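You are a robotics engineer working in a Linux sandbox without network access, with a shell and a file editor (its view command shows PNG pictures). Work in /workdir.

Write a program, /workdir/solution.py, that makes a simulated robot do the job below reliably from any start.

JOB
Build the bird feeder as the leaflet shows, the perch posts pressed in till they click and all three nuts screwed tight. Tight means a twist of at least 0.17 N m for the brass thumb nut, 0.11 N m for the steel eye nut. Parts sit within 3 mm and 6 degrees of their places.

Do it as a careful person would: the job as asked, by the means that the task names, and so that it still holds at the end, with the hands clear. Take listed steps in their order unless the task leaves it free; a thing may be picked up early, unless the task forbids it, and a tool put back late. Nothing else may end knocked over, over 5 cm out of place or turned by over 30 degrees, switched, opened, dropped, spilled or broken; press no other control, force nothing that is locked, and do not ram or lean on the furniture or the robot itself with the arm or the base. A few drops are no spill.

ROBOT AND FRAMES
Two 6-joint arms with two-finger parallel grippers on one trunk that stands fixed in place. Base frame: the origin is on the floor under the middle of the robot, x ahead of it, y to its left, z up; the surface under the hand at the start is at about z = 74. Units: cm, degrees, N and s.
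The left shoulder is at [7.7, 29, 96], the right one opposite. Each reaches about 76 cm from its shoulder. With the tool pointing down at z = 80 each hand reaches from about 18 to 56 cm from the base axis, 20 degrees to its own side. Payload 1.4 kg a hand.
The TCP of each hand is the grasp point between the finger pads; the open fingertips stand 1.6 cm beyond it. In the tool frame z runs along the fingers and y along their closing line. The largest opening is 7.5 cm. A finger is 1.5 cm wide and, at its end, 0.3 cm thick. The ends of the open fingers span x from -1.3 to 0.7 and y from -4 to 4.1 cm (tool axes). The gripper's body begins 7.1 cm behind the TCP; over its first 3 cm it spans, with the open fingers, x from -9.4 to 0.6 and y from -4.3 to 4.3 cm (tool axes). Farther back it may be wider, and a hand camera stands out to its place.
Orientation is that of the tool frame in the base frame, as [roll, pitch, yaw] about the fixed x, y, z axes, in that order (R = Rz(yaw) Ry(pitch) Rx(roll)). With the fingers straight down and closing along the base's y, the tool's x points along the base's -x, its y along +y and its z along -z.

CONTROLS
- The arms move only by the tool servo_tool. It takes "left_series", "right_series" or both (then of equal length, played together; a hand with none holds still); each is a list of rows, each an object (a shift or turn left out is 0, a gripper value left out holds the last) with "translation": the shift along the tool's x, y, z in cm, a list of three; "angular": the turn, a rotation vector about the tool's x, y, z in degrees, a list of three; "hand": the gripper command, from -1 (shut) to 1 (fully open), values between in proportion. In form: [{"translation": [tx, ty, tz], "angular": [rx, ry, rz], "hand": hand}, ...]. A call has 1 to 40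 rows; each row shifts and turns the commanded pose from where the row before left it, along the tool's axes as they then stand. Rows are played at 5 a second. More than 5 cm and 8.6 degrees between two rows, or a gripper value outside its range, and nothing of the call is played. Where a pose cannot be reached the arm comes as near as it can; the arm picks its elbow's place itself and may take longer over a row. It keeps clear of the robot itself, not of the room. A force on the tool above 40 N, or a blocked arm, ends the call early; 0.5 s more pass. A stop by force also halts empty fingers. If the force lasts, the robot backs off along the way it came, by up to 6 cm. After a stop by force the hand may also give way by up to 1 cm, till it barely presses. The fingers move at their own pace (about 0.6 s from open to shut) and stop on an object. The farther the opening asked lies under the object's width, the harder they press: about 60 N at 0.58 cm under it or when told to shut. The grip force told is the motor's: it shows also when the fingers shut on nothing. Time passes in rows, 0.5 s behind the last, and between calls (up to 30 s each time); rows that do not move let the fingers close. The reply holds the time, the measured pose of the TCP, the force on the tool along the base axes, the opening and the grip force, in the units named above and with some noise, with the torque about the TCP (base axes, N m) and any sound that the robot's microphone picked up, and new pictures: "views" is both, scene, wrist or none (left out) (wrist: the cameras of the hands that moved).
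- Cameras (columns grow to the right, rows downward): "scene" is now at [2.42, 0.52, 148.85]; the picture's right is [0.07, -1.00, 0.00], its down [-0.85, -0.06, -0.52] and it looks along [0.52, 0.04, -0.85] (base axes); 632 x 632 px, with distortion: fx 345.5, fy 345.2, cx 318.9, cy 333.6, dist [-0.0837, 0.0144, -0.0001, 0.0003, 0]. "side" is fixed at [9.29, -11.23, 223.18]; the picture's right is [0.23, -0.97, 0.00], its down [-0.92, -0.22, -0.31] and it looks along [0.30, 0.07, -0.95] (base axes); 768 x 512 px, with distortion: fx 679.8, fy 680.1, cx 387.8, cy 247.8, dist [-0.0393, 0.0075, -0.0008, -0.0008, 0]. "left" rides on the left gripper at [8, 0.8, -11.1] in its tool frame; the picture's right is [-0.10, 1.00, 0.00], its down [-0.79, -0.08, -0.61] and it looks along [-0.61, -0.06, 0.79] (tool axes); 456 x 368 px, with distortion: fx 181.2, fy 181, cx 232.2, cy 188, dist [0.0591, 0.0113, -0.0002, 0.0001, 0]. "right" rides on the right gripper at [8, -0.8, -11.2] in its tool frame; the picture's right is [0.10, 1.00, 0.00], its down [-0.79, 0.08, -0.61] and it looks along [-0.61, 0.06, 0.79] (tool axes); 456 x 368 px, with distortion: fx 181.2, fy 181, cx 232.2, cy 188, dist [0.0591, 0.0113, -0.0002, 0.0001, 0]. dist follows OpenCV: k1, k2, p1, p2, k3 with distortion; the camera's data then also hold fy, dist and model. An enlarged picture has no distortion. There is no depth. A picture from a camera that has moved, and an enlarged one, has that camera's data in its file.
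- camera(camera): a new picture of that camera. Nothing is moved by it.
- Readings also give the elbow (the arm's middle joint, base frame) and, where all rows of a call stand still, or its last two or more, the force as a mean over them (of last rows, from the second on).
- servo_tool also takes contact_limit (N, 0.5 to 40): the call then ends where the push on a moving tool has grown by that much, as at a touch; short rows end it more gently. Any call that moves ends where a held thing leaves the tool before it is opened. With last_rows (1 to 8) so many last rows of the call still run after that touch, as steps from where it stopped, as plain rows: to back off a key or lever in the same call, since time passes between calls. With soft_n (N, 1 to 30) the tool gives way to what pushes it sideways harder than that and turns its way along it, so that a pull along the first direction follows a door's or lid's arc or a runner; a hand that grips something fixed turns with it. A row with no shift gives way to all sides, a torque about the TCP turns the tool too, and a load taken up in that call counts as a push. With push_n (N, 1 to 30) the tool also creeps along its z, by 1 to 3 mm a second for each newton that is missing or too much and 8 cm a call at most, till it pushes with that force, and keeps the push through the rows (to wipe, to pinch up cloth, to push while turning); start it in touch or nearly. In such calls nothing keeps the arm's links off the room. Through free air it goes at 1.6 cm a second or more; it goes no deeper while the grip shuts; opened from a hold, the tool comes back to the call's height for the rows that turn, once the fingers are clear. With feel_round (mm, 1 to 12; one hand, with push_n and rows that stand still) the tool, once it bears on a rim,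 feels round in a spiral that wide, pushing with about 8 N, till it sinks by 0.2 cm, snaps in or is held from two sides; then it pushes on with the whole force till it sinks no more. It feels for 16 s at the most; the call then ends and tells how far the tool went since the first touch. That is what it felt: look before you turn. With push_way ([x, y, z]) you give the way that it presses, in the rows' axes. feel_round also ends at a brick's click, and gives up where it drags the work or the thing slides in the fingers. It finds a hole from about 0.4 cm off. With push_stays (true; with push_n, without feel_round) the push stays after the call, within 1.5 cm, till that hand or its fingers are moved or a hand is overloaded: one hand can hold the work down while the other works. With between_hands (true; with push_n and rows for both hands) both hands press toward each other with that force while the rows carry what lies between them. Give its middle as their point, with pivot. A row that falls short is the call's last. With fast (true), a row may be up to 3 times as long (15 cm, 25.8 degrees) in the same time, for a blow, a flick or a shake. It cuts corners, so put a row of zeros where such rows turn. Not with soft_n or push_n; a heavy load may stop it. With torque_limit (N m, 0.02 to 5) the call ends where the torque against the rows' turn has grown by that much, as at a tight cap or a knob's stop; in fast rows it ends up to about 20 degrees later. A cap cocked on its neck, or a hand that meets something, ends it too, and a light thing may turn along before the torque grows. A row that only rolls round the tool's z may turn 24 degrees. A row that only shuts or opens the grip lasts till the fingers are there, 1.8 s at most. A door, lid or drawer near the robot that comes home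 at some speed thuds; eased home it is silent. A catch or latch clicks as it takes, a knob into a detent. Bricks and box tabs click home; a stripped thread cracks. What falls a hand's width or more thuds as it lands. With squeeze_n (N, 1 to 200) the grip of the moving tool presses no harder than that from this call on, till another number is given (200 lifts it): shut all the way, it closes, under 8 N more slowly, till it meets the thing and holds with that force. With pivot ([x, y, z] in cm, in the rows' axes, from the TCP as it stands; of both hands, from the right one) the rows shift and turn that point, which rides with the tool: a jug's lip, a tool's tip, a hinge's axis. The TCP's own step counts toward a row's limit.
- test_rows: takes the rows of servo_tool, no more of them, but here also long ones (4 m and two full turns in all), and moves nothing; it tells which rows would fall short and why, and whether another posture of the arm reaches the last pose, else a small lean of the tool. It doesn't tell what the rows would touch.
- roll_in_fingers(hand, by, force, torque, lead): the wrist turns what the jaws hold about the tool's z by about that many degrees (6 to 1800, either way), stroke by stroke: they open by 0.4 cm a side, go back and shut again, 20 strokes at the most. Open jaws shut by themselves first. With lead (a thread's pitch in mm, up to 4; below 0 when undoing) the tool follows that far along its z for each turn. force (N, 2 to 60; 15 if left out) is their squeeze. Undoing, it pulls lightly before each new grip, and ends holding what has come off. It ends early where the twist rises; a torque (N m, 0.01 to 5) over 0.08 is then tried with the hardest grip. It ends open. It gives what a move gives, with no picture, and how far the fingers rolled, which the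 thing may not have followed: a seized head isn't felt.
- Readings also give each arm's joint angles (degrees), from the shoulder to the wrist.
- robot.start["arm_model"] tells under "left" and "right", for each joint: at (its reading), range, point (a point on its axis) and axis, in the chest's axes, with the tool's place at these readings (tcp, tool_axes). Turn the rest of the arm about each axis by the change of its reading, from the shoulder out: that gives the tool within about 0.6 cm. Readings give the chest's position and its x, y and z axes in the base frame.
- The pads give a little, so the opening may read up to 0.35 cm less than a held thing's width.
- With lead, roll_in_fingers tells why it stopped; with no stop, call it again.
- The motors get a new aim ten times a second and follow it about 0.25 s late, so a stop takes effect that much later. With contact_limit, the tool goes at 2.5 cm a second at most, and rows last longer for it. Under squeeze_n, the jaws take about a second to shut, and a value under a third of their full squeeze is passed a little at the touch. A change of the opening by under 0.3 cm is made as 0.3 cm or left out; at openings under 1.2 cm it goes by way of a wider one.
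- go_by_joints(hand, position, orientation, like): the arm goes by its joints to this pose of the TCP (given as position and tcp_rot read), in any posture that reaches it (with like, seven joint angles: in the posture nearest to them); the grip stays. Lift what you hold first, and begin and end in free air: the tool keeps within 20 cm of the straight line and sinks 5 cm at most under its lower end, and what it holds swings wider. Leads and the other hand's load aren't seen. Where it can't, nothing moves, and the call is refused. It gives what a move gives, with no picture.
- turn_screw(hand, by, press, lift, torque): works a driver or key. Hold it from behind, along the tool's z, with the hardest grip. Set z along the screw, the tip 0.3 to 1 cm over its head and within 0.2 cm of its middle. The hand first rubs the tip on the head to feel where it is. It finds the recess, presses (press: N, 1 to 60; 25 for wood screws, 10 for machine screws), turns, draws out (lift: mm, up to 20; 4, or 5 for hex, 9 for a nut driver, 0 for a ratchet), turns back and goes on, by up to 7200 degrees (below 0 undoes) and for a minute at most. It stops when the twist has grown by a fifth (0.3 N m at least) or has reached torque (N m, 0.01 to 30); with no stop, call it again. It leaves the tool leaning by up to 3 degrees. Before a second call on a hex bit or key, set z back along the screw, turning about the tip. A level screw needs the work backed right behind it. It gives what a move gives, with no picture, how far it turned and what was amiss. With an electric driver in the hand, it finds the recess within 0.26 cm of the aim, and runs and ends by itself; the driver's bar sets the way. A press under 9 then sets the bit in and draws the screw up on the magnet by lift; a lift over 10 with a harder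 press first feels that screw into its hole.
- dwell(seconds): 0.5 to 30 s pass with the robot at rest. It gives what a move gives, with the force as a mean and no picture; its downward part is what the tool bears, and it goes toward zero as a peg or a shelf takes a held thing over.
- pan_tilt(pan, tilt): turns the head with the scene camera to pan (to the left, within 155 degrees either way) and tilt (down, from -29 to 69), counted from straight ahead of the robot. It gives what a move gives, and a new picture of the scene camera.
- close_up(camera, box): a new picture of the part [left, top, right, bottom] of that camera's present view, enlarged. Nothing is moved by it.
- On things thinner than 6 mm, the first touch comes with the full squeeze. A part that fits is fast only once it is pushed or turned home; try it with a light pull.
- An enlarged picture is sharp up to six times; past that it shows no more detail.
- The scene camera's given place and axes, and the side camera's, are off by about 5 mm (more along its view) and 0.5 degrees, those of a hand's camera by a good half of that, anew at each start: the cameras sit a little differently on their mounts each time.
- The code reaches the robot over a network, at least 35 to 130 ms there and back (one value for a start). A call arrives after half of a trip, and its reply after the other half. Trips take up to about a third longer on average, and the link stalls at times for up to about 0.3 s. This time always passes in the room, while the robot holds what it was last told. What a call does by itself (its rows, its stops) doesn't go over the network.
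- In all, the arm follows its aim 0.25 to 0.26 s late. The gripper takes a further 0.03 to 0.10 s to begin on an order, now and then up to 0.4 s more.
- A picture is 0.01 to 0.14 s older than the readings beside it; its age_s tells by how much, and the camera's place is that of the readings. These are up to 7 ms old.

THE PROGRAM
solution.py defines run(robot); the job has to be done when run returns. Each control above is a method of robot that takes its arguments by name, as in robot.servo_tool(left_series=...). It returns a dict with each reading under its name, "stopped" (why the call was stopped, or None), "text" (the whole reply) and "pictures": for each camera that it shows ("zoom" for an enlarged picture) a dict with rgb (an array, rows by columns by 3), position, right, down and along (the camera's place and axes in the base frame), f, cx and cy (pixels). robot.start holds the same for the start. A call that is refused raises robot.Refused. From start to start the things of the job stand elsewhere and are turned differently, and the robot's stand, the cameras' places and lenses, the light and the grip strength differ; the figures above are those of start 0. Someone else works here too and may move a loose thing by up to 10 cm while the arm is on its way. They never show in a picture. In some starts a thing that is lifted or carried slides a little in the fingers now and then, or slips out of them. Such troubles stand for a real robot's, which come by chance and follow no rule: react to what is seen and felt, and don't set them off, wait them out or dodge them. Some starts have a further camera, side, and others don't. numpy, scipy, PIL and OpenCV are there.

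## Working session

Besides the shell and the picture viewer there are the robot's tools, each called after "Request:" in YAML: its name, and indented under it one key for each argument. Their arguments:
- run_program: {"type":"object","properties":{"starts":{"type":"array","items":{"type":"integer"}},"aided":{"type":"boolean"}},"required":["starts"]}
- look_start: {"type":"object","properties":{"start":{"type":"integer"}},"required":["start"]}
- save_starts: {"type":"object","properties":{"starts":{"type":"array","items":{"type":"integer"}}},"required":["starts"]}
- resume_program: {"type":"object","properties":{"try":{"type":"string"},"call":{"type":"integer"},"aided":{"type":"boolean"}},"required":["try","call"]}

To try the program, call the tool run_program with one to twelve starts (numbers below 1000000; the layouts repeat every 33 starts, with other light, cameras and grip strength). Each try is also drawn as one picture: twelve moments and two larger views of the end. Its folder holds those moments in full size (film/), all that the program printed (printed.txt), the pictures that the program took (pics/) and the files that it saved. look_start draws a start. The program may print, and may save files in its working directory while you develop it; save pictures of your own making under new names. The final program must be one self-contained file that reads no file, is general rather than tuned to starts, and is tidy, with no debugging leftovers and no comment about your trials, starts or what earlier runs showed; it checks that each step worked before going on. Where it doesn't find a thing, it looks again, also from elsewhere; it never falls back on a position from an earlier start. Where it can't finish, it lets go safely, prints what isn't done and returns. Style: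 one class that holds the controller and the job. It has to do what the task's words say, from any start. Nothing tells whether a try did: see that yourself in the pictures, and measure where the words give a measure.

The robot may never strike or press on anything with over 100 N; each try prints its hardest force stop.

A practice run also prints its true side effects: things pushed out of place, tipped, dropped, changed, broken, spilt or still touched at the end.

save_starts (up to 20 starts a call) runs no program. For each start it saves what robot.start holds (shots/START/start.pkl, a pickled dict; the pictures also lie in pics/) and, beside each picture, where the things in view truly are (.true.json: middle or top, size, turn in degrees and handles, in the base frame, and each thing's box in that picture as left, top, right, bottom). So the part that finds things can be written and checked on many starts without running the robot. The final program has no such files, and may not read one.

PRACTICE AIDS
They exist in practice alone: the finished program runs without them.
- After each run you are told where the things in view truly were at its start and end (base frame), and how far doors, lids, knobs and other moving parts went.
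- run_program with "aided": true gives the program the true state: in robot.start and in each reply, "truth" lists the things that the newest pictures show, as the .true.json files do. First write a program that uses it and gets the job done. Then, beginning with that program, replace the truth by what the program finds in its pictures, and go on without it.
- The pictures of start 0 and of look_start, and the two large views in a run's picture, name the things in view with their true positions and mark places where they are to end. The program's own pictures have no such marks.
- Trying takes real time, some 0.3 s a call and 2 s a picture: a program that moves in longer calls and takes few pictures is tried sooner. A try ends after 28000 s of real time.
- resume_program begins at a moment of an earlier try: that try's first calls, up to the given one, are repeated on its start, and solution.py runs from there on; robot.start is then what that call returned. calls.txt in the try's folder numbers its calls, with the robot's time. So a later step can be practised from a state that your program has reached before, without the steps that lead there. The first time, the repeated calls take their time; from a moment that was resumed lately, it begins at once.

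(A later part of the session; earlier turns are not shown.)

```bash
    fits = [refine_pose(picture, shape, start, T, cov, others) for start in rough_poses(picture, shape, T, cov, others, rng)]
    return max(fits, key=lambda f: f['score'] - 0.002 * f.get('odd', 0))

E
cat > src/15_gripper.py <<'E'

# The finger's section, from its tip up: z, the x of its slanted edge, and its thickness.
FINGER = np.array([(1.6, -0.8, 0.3), (0.0, -2.1, 0.5), (-2.0, -3.9, 1.0), (-4.5, -6.0, 2.2), (-6.3, -7.0, 2.7)])
FINGER_FRONT = 0.6
FINGER_SOLIDS = {s: np.array([hull(np.array([(x, s * y, z) for z, back, thick in FINGER[k:k + 3]
                                             for x in (FINGER_FRONT, back) for y in (0, thick)])) for k in (0, 2)])
                 for s in (1, -1)}


def gripper_solids(width):
    """Fingers and their carriage in the tool frame, for what they hide."""
    reach = max(4.4, width / 2 + 2.7)
    return np.concatenate([moved_solids(shift(0, s * width / 2, 0), FINGER_SOLIDS[s]) for s in (1, -1)]
                          + [[hull(box((-9.4, 0.7), (-reach, reach), (-8.8, -6.1)))]])


def gripper_balls(hand, width):
    """The gripper as balls (x, y, z, radius) in the tool frame; the fingers' come first."""
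    balls = []
    for z in (1.45, 0.9, 0.3, -0.4, -1.2, -2.1, -3.1, -4.2, -5.3):
        back, thick = (np.interp(-z, -FINGER[:, 0], FINGER[:, k]) for k in (1, 2))
        r = thick / 2
        for x in np.linspace(FINGER_FRONT - r, back + r, 3 + (z < 0) + (z < -1)):
            balls += [(x, s * (width / 2 + r), z, r) for s in (1, -1)]
    reach = max(4.3, width / 2 + 2.7)
    balls += [(x, y, -7.4, 1.2) for x in np.linspace(-8.3, -0.5, 6) for y in np.linspace(1.1 - reach, reach - 1.1, 6)]
    balls += [(-4.4, 0, z, 3.0) for z in (-10.5, -12.5, -14.5)] + [(-7.5, y, -10.0, 1.3) for y in (-0.7, 0.7)]
    balls += [(x, SIDE[hand] * 0.065 * (x + 4.4), -12.3, 0.55) for x in np.arange(-1, 8, 0.9)]
    return np.array(balls + [(8.65, SIDE[hand] * 0.85, -11.9, 1.55)])


ARM_BALLS = {2: np.array([(0, 0, 0, 5.0)] + [(-6, 0, z, 4.2) for z in (5, 10, 15, 20)]),
             3: np.array([(0, 0, 0, 4.6), (-3.5, 0, 3, 3.8), (-5.5, 0, 7.4, 3.8), (-2, 0, 7.4, 3.8), (0.5, 0, 7.4, 3.4)]),
             1: np.array([(0, 0, z, 4.6) for z in (5, 10, 15, 20)])}

E
cat > src/30_class.py <<'E'

SHAPES = dict(floor=floor_shape(), pan=pan_shape(), wedge=wedge_shape(), post=post_shape(), rail=rail_shape(),
              cup=cup_shape(), end=end_shape(), pane=pane_shape(), roof=roof_shape(), bar=bar_shape(),
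              thumb=thumb_shape(), eye=eye_shape(), rack=rack_shape(), holder=holder_shape())
ROUND = ('post', 'cup', 'thumb')
PARK = np.array([-95.0, -25, 115, 80, 90, 0])


def kind(name):
    return name.split()[0]


class FeederBuilder:
    """The controller of the two arms and the job."""

    def __init__(self, robot):
        self.robot = robot
        self.rng = np.random.default_rng(0)
        self.reply = robot.start
        self.lens = dict(robot.start['pictures'])
        self.reading = {h: self.tool_reading(h) for h in SIDE}
        self.command = dict(self.reading)
        self.angles = {h: joint_angles(h, self.reading[h]) for h in SIDE}
        self.width = {h: self.reply[h + '_width'] for h in SIDE}
        self.mount = {h: inv(self.reading[h]) @ camera_pose(self.lens[h]) for h in SIDE}
        self.value, self.parent, self.index, self.cov = {}, {}, {}, np.zeros((0, 0))
        self.things = []
        self.start_filter()

    def note(self, *words):
        """A hook for progress reports."""

    # ------------------------------------------------------------ the filter
    # Each entry is a pose relative to its parent (a thing, a hand or the room), except the joints'
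    # errors.  A hand's true pose is base * arm(readings + errors) * local, where `local` takes up
    # what the arm's model leaves unexplained near the present posture.

    def start_filter(self):
        self.enter('scene', camera_pose(self.lens['scene']), spread((0.5, 0.5, 0.9), 0.5))
        for h, s in SIDE.items():
            at_shoulder = adjoint(shift(6, 30 * s, 96))
            self.enter(h + ' base', np.eye(4), at_shoulder @ spread(1.5, 0.7) @ at_shoulder.T)
            self.enter(h + ' joints', np.array([0, 0, -1.0, 0, 0, 0, 0, 0, 0.3, 0.6, 0.9, 0]),
                       np.diag([0.7, 0.8, 1.2, 3.5, 2.5, 2.5, 0.01, 0.06, 0.2, 0.4, 0.8, 0.5]) ** 2)
            self.enter(h + ' local', np.eye(4), spread(0.1, 0.15))
            self.enter(h + ' eye', self.mount[h], spread(0.35, 0.3), h)
            now = self.angles[h]
            self.angles[h] = joint_angles(h, shift(35, 20 * s, 88) @ turn(1, 180))
            tool = self.pose(h)
            self.update(self.rates(h, None)[:3], delta(tool, links(h, self.angles[h])[-1])[:3], 0.7 ** 2 * np.eye(3))
            self.angles[h] = now

    def enter(self, name, value, cov, parent=None):
        """Sets an entry anew, with no tie to the others."""
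        if name not in self.index:
            self.index[name] = slice(len(self.cov), len(self.cov) + len(cov))
            self.cov = np.pad(self.cov, (0, len(cov)))
        i = self.index[name]
        self.cov[i, :] = self.cov[:, i] = 0
        self.cov[i, i] = cov
        self.value[name], self.parent[name] = value, parent

    def loosen(self, name, cov):
        self.cov[self.index[name], self.index[name]] += cov

    def joint_errors(self, hand, q):
        errors = self.value[hand + ' joints']
        return errors[:6] + errors[6:] * joint_loads(hand, links(hand, q))

    def pose(self, name):
        """The true pose of a thing, camera or hand in the room."""
        if name is None:
            return np.eye(4)
        if name in SIDE:
            return self.true_tool(name, self.angles[name])
        return self.pose(self.parent[name]) @ self.value[name]

    def true_tool(self, hand, q):
        return self.value[hand + ' base'] @ links(hand, q + self.joint_errors(hand, q))[-1] @ self.value[hand + ' local']

    def angles_for(self, hand, T):
        """The joint readings at which the tool truly is at T (one pose, or many with the present sag)."""
        q = joint_angles(hand, inv(self.value[hand + ' base']) @ T @ inv(self.value[hand + ' local']))
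        rough = q - self.joint_errors(hand, self.angles[hand])
        return q - self.joint_errors(hand, rough) if q.ndim == 1 else rough

    def twists(self, name):
        A = np.zeros((6, len(self.cov)))
        while name is not None and name not in SIDE:
            A[:, self.index[name]] = adjoint(self.pose(name))
            name = self.parent[name]
        if name is not None:
            q, base = self.angles[name], adjoint(self.value[name + ' base'])
            J = base @ joint_twists(name, links(name, q + self.joint_errors(name, q)))
            A[:, self.index[name + ' base']] = base
            A[:, self.index[name + ' joints']] = np.c_[J, J * joint_loads(name, links(name, q))]
            A[:, self.index[name + ' local']] = adjoint(self.pose(name))
        return A

    def rates(self, name, seen_from):
        """How a thing's pose relative to another changes with the filter's entries."""
        return adjoint(inv(self.pose(name))) @ (self.twists(name) - self.twists(seen_from))

    def doubt(self, name, seen_from):
        A = self.rates(name, seen_from)
        return A @ self.cov @ A.T

    def update(self, A, miss, noise, rounds=1, relinearise=None):
        before, change = dict(self.value), np.zeros(len(self.cov))
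        for k in range(rounds):
            if k:
                A, miss = relinearise()
            gain = np.linalg.solve(A @ self.cov @ A.T + noise, A @ self.cov).T
            change = gain @ (miss + A @ change)
            for name, i in self.index.items():
                self.value[name] = before[name] + change[i] if before[name].ndim == 1 else before[name] @ step(change[i])
        keep = np.eye(len(self.cov)) - gain @ A
        self.cov = keep @ self.cov @ keep.T + gain @ noise @ gain.T

    def measure(self, name, seen_from, T, noise):
        """Tells the filter that a thing's pose relative to another is T."""
        def linearise():
            return self.rates(name, seen_from), delta(inv(self.pose(seen_from)) @ self.pose(name), T)
        A, miss = linearise()
        self.update(A, miss, noise, 3 if np.linalg.norm(miss[3:]) > DEG else 1, linearise)

    def tool_reading(self, hand):
        R = Rotation.from_euler('xyz', self.reply[hand + '_tcp_rot'], degrees=True).as_matrix()
        return frame(R, self.reply[hand + '_position'])

    def arm_is_at(self, hand, reading):
        """Takes in a new reading; the farther the arm went, the less its local error still holds."""
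        q = joint_angles(hand, reading)
        if np.isnan(q).any():
            q = np.delete(self.reply[hand + '_joint angles'], 2)
        went = np.linalg.norm(q - self.angles[hand])
        self.reading[hand], self.angles[hand] = reading, q
        if went > 0.3:
            name, keep = hand + ' local', np.exp(-0.01 - went / 120 - (went / 60) ** 2)
            i = self.index[name]
            self.cov[i, :] *= keep
            self.cov[:, i] *= keep
            self.loosen(name, (1 - keep ** 2) * spread(0.1, 0.15))
            self.value[name] = step(keep * delta(np.eye(4), self.value[name]))

    # ------------------------------------------------------------ looking

    def eye(self, camera):
        return camera if camera == 'scene' else camera + ' eye'

    def shape(self, name):
        return SHAPES[kind(name)]

    def zoom(self, camera, points, margin=1.0):
        """An enlarged picture of some points of the room, or None if they are out of view."""
        lens = self.lens[camera]
        size = np.array(lens['rgb'].shape[1::-1])
        P = apply(inv(self.pose(self.eye(camera))), points)
        P = P[P[:, 2] > 2]
        if not len(P):
            return None
        uv = pixels(lens, P)
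        pad = margin * lens['f'] / P[:, 2].min()
        low, high = np.clip(uv.min(0) - pad, 0, size), np.clip(uv.max(0) + pad, 0, size)
        if (high - low).min() < 4:
            return None
        half = np.maximum((high - low) / 2, size / 12)
        middle = np.clip((low + high) / 2, half, size - half)
        corners = [int(round(v)) for v in np.r_[middle - half, middle + half]]
        picture = self.robot.close_up(camera=camera, box=corners)['pictures']['zoom']
        picture['camera'] = camera
        if camera in SIDE:
            self.arm_is_at(camera, camera_pose(picture) @ inv(self.mount[camera]))
        return picture

    def screens(self, picture, name):
        """The solids, in the camera's frame, that may hide a thing in a picture."""
        camera = picture['camera']
        view = inv(self.pose(self.eye(camera)))
        size = np.array(picture['rgb'].shape[1::-1])
        solids = [np.zeros((0, 14, 4))]
        for other in self.things:
            if other != name:
                T, shape = view @ self.pose(other), self.shape(other)
                uv = pixels(picture, apply(T, shape['corners']))
                if (uv.max(0) > 0).all() and (uv.min(0) < size).all():
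                    touching = other == self.parent.get(name) or self.parent[other] == self.parent.get(name) is not None
                    solids.append(moved_solids(T, shape['solids'], -0.03 if touching else 0.05))
        for h in SIDE:
            solids.append(moved_solids(view @ self.pose(h), gripper_solids(self.width[h]), 0.12 if h == camera else 0.5))
            if h != camera:
                solids.append(moved_solids(view, self.arm_solids(h)))
        return np.concatenate(solids + [moved_solids(view, PLATE_SOLID)])

    def arm_solids(self, hand):
        F = links(hand, self.angles[hand] + self.joint_errors(hand, self.angles[hand]))
        return np.concatenate([moved_solids(self.value[hand + ' base'] @ F[k], S) for k, S in ARM_SOLIDS.items()])

    def fit(self, picture, name, extra=None):
        """Fits a thing near where it is expected; `extra` widens the search."""
        eye = self.eye(picture['camera'])
        T = inv(self.pose(eye)) @ self.pose(name)
        cov = 2 * self.doubt(name, eye) + spread(0.03, 0.1) + (0 if extra is None else extra)
        found = fit_pose(picture, self.shape(name), T, cov, self.screens(picture, name), self.rng)
        found['moved'] = np.linalg.norm((apply(found['pose'], self.shape(name)['middle']) - apply(T, self.shape(name)['middle'])))
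        return found

    def accept(self, picture, name, found):
        info = found['info'].copy()
        pull = found['pull'].copy()
        if kind(name) in ROUND:
            info[5, :] = info[:, 5] = pull[5] = 0
        noise = np.linalg.inv(info + np.linalg.inv(spread(20, 90)))
        self.measure(name, self.eye(picture['camera']), found['pose'] @ step(np.clip(noise @ pull, -1, 1) * 0 + self.tame(noise, pull)), noise + spread(0.01, 0.03))

    def tame(self, noise, pull):
        return noise @ pull

    # ------------------------------------------------------------ moving

    def call(self, tool, **arguments):
        self.reply = getattr(self.robot, tool)(**arguments)
        for h in SIDE:
            if h + '_position' in self.reply:
                self.arm_is_at(h, self.tool_reading(h))
                self.width[h] = self.reply[h + '_width']
        return self.reply

    def play(self, ways, opening=None, **options):
        """Plays commanded poses, a list for each hand; gives why it stopped, or None."""
        count = max(len(way) for way in ways.values())
        for first in range(0, count, 40):
            series = {}
            for h, way in ways.items():
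                rows = []
                for T in (list(way) + [way[-1]] * count)[first:min(first + 40, count)]:
                    d = delta(self.command[h], T)
                    rows.append(dict(translation=d[:3].tolist(), angular=(d[3:] / DEG).tolist()))
                    self.command[h] = T
                if opening is not None:
                    rows[0]['hand'] = float(np.clip(opening / 3.75 - 1, -1, 1))
                series[h + '_series'] = rows
            reply = self.call('servo_tool', **series, **options)
            short = [h for h in ways if h + ' hand out of reach' in reply['text']]
            if reply['stopped'] or short:
                for h in ways:
                    self.command[h] = self.reading[h]
                return reply['stopped'] or 'out of reach'
        return None

    def joint_way(self, hand, waypoints, length=4.7, angle=8.2):
        """Commanded poses through some sets of joint readings, as few as the rows' limits allow."""
        last, q = self.command[hand], joint_angles(hand, self.command[hand])
        q = self.angles[hand] if np.isnan(q).any() else q
        dense = []
        for goal in waypoints:
            dense += list(np.linspace(q, goal, 2 + int(3 * np.abs(goal - q).max()))[1:])
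            q = goal
        poses, way = links(hand, np.array(dense))[-1], []
        for T, following in zip(poses[:-1], poses[1:]):
            turned = np.arccos(np.clip((np.sum(last[:3, :3] * following[:3, :3]) - 1) / 2, -1, 1)) / DEG
            if np.linalg.norm(following[:3, 3] - last[:3, 3]) > length or turned > angle:
                way.append(T)
                last = T
        return way + [poses[-1]]

    def commanded(self, hand, T):
        return links(hand, self.angles_for(hand, T))[-1]

    def glide(self, hand, T, length=3.0, angle=6.0, **options):
        """Takes the tool straight to the true pose T."""
        return self.play({hand: straight(self.command[hand], self.commanded(hand, T), length, angle)}, **options)

E
cat >> src/15_gripper.py <<'E'
ARM_SOLIDS = {1: np.array([hull(box((-5, 5), (-5.5, 5.5), (-5, 32)))]),
              2: np.array([hull(box((-10.5, 4), (-5, 5), (-5, 29)))]),
              3: np.array([hull(box((-9.5, 4.5), (-4.5, 4.5), (-4.5, 11.5)))]),
              6: np.array([hull(box((-8.8, -1), (-3.4, 3.4), (-15, -8))), hull(box((-1, 10.3), (-2.2, 2.2), (-13.6, -10.3)))])}
PLATE = box((-20, 15), (-45, 45), (87, 89.3))    # the arms' mounting plate
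PLATE_SOLID = np.array([hull(PLATE)])

E
cat > tools/build.py <<'E'
import glob,sys
src=''.join(open(f).read() for f in sorted(glob.glob('/workdir/src/*.py')))
open(sys.argv[1] if len(sys.argv)>1 else '/workdir/dev/core.py','w').write(src)
E
python3 tools/build.py; cat > tmp/t.py <<'E'
import sys,pickle,time; sys.path.insert(0,'dev')
t=time.time(); from core import *; print(time.time()-t)
np.set_printoptions(precision=2,suppress=True,linewidth=200)
class R: pass
for s in (3,4):
    r=R(); r.start=pickle.load(open(f'shots/{s}/start.pkl','rb'))
    b=FeederBuilder(r); L=pickle.load(open(f'runs/007_start{s}/log.pkl','rb')); fl=pickle.load(open(f'runs/007_start{s}/truth.pkl','rb'))[0]
    b.enter('scene',camera_pose(L[0]['pic']),spread((0.5,0.5,0.9),0.5))
    b.enter('floor',shift(*fl['centre'][:2],74)@turn(2,fl['yaw']),spread((1,1,.02),(.05,.05,2))); b.things=['floor']
    for h in SIDE: b.arm_is_at(h,links(h,PARK)[-1])
    for k,e in enumerate(L[1:]):
        p=e['pic']; p['camera']=c=e['cam']
        if c!='scene':
            o='left' if c=='right' else 'right'; b.arm_is_at(o,links(o,PARK)[-1])
            b.arm_is_at(c,camera_pose(p)@inv(b.mount[c])); before=b.pose(c)
        t=time.time(); f=b.fit(p,'floor'); b.accept(p,'floor',f)
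        if c!='scene' and k%22 in(1,2,3,4,5,8,12,16,20): d=delta(before,b.pose(c)); print(c,'%.2f odd %.1f %.2fs'%(f['score'],f['odd'],time.time()-t),d[:3],d[3:]/DEG)
    print(b.pose('floor')[:3,3],fl['centre'])
# plate
p=L[0]['pic']; C=camera_pose(p); im=p['rgb']; g=im.astype(float).mean(2)
col=g[400:520,300:330].mean(1); v=400+np.argmin(np.diff(col))+.5; print(v)
ray=cv2.undistortPoints(np.array([[[315.,v]]]),np.array([[p['f'],0,p['cx']],[0,p['fy'],p['cy']],[0,0,1]]),np.array(p['dist']))[0,0]; d=C[:3,:3]@[*ray,1]
for z in(74,86,89.3,91.9): print(z,C[:3,3]+d*(z-C[2,3])/d[2])
E
python3 tmp/t.py
```

```text
0.5026016235351562
left 0.82 odd 1.4 0.06s [ 0.12 -0.14 -0.27] [-0.84 -2.46  5.06]
left 0.78 odd 1.4 0.04s [-0.09  0.08 -0.06] [-0.19 -0.33  0.22]
left 0.84 odd 0.6 0.05s [ 0.08 -0.05  0.11] [ 0.05  0.08 -0.03]
left 0.82 odd 0.3 0.05s [-0.1  -0.01 -0.06] [ 0.02  0.06 -0.01]
left 0.82 odd 0.5 0.05s [-0.02 -0.    0.05] [-0.12 -0.   -0.05]
left 0.83 odd 0.6 0.05s [-0.03 -0.08  0.07] [0.04 0.13 0.07]
left 0.85 odd 0.3 0.05s [ 0.03  0.02 -0.  ] [0.05 0.02 0.06]
left 0.85 odd 1.0 0.05s [0.08 0.02 0.04] [-0.01  0.01  0.07]
left 0.76 odd 0.6 0.05s [0.01 0.08 0.  ] [ 0.04 -0.07  0.01]
right 0.86 odd 0.6 0.07s [ 0.36 -0.14  0.01] [-0.96 -0.59 -2.89]
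right 0.84 odd 0.7 0.06s [-0.17 -0.05  0.18] [ 0.42 -0.57 -0.34]
right 0.85 odd 2.8 0.05s [0.15 0.03 0.07] [ 0.04 -0.61  0.26]
right 0.80 odd 1.3 0.05s [ 0.05 -0.11 -0.1 ] [-0.06  0.09  0.08]
right 0.84 odd 0.9 0.05s [-0.12 -0.1  -0.01] [-0.08  0.03  0.05]
right 0.80 odd 0.2 0.04s [ 0.02 -0.02  0.02] [-0.01 -0.02 -0.04]
right 0.83 odd 0.2 0.05s [ 0.02 -0.03  0.01] [ 0.04  0.03 -0.  ]
right 0.85 odd 1.5 0.05s [-0.07  0.05  0.01] [-0.08 -0.09 -0.09]
right 0.83 odd 0.3 0.05s [-0.05  0.   -0.04] [ 0.04 -0.01  0.03]
[38.07 -1.87 74.  ] [38.0, -2.0, 82.5]
left 0.77 odd 3.3 0.05s [0.1  0.18 0.85] [-3.96  0.73  3.8 ]
left 0.78 odd 1.0 0.05s [-0.04 -0.01 -0.07] [-0.33 -0.06 -0.01]
left 0.81 odd 1.5 0.04s [-0.15  0.24 -0.22] [-0.26  0.08  0.01]
left 0.81 odd 2.0 0.04s [ 0.29 -0.18 -0.07] [-0.02  0.29  0.22]
left 0.80 odd 1.4 0.04s [ 0.09  0.12 -0.08] [-0.25  0.12 -0.03]
left 0.78 odd 3.4 0.04s [-0.1  -0.2   0.03] [ 0.01 -0.26 -0.13]
left 0.80 odd 2.4 0.04s [-0.09  0.01 -0.01] [ 0.1  -0.07 -0.04]
left 0.77 odd 0.8 0.04s [-0.02  0.07 -0.05] [-0.1   0.03 -0.06]
left 0.80 odd 1.0 0.05s [-0.03 -0.04  0.12] [ 0.   -0.    0.04]
right 0.78 odd 0.8 0.07s [-0.29 -0.26  0.37] [-1.05  1.95  1.33]
right 0.78 odd 1.5 0.05s [-0.32 -0.19  0.03] [ 0.48  0.17 -0.45]
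right 0.79 odd 1.9 0.04s [ 0.25 -0.18  0.02] [0.38 0.08 0.3 ]
right 0.79 odd 0.8 0.04s [-0.05  0.18 -0.1 ] [-0.05  0.02  0.01]
right 0.80 odd 2.1 0.04s [-0.1   0.19  0.  ] [-0.05  0.02  0.01]
right 0.83 odd 1.6 0.04s [ 0.09 -0.   -0.05] [-0.06  0.05  0.04]
right 0.80 odd 0.3 0.04s [-0.04 -0.04 -0.01] [ 0.02 -0.04  0.07]
right 0.81 odd 0.2 0.04s [-0.01  0.02  0.  ] [-0.01 -0.03 -0.08]
right 0.81 odd 0.9 0.04s [-0.05 -0.    0.07] [ 0.01 -0.12 -0.04]
[48.5   5.55 74.  ] [48.5, 5.5, 82.5]
413.5
74 [26.28  0.97 74.  ]
86 [22.47  0.82 86.  ]
89.3 [21.42  0.78 89.3 ]
91.9 [20.59  0.74 91.9 ]
```

```bash
cd /workdir && ls -la . src dev tools tmp runs | head -150
```

```text
.:
total 48
drwxr-xr-x 10 agent agent 4096 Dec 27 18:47 .
drwxr-xr-x 22 root  root  4096 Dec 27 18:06 ..
drwxr-xr-x  3 agent agent 4096 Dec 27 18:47 dev
drwxr-xr-x  2 agent agent 4096 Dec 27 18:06 pics
drwxr-xr-x 20 agent agent 4096 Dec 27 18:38 runs
drwxr-xr-x 22 agent agent 4096 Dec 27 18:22 shots
-rw-r--r--  1 agent agent 1709 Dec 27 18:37 solution.py
drwxr-xr-x  2 agent agent 4096 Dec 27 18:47 src
drwxr-xr-x  3 agent agent 4096 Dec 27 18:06 start0
drwxr-xr-x  2 agent agent 4096 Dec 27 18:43 tmp
drwxr-xr-x  2 agent agent 4096 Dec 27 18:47 tools

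dev:
total 80
drwxr-xr-x  3 agent agent  4096 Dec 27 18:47 .
drwxr-xr-x 10 agent agent  4096 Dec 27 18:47 ..
drwxr-xr-x  2 agent agent  4096 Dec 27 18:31 __pycache__
-rw-r--r--  1 agent agent  2408 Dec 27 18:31 bot.py
-rw-r--r--  1 agent agent 38982 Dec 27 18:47 core.py
-rw-r--r--  1 agent agent  1647 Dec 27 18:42 dims.py
-rw-r--r--  1 agent agent  2923 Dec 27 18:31 kin.py
-rw-r--r--  1 agent agent  1079 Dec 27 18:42 models0.py
-rw-r--r--  1 agent agent  8486 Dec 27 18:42 vis.py

runs:
total 80
drwxr-xr-x 20 agent agent 4096 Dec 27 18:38 .
drwxr-xr-x 10 agent agent 4096 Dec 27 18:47 ..
drwxr-xr-x  4 agent agent 4096 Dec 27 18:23 002_start0
drwxr-xr-x  4 agent agent 4096 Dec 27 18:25 003_start0
drwxr-xr-x  4 agent agent 4096 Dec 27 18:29 004_start0
drwxr-xr-x  4 agent agent 4096 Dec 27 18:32 005_start0
drwxr-xr-x  4 agent agent 4096 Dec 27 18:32 005_start1
drwxr-xr-x  4 agent agent 4096 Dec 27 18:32 005_start2
drwxr-xr-x  4 agent agent 4096 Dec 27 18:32 005_start3
drwxr-xr-x  4 agent agent 4096 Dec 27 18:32 005_start4
drwxr-xr-x  4 agent agent 4096 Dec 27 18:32 005_start5
drwxr-xr-x  4 agent agent 4096 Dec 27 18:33 005_start6
drwxr-xr-x  4 agent agent 4096 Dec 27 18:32 005_start7
drwxr-xr-x  4 agent agent 4096 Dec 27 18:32 005_start8
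drwxr-xr-x  4 agent agent 4096 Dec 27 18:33 005_start9
drwxr-xr-x  4 agent agent 4096 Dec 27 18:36 006_start0
drwxr-xr-x  4 agent agent 4096 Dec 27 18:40 007_start1
drwxr-xr-x  4 agent agent 4096 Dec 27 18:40 007_start10
drwxr-xr-x  4 agent agent 4096 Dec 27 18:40 007_start3
drwxr-xr-x  4 agent agent 4096 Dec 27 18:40 007_start4

src:
total 56
drwxr-xr-x  2 agent agent  4096 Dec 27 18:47 .
drwxr-xr-x 10 agent agent  4096 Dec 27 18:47 ..
-rw-r--r--  1 agent agent  5730 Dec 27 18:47 00_head.py
-rw-r--r--  1 agent agent  9602 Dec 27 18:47 10_shapes.py
-rw-r--r--  1 agent agent  2455 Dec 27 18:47 15_gripper.py
-rw-r--r--  1 agent agent  7835 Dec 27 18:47 20_fit.py
-rw-r--r--  1 agent agent 13360 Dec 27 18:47 30_class.py

tmp:
total 198612
drwxr-xr-x  2 agent agent     4096 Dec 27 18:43 .
drwxr-xr-x 10 agent agent     4096 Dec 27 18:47 ..
-rw-r--r--  1 agent agent  1768011 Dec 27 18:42 a.png
-rw-r--r--  1 agent agent  1884253 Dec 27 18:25 b.png
-rw-r--r--  1 agent agent  1930297 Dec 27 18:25 c.png
-rw-r--r--  1 agent agent 95080987 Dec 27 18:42 cal.pkl
-rw-r--r--  1 agent agent     1383 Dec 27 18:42 cal.py
-rw-r--r--  1 agent agent 95079548 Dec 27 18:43 cal2.pkl
-rw-r--r--  1 agent agent      602 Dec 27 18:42 cal2.py
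-rw-r--r--  1 agent agent     2029 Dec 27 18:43 cal3.py
-rw-r--r--  1 agent agent  3337340 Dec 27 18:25 sides0.png
-rw-r--r--  1 agent agent  3346894 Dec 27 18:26 sides1.png
-rw-r--r--  1 agent agent   855888 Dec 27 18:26 sides2.png
-rw-r--r--  1 agent agent     1550 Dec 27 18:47 t.py
-rw-r--r--  1 agent agent    51122 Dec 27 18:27 truth20.json

tools:
total 24
drwxr-xr-x  2 agent agent 4096 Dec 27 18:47 .
drwxr-xr-x 10 agent agent 4096 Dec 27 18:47 ..
-rw-r--r--  1 agent agent  172 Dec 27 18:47 build.py
-rw-r--r--  1 agent agent  618 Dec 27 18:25 m2.py
-rw-r--r--  1 agent agent  347 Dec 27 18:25 mont.py
-rw-r--r--  1 agent agent  680 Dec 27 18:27 stat.py
```

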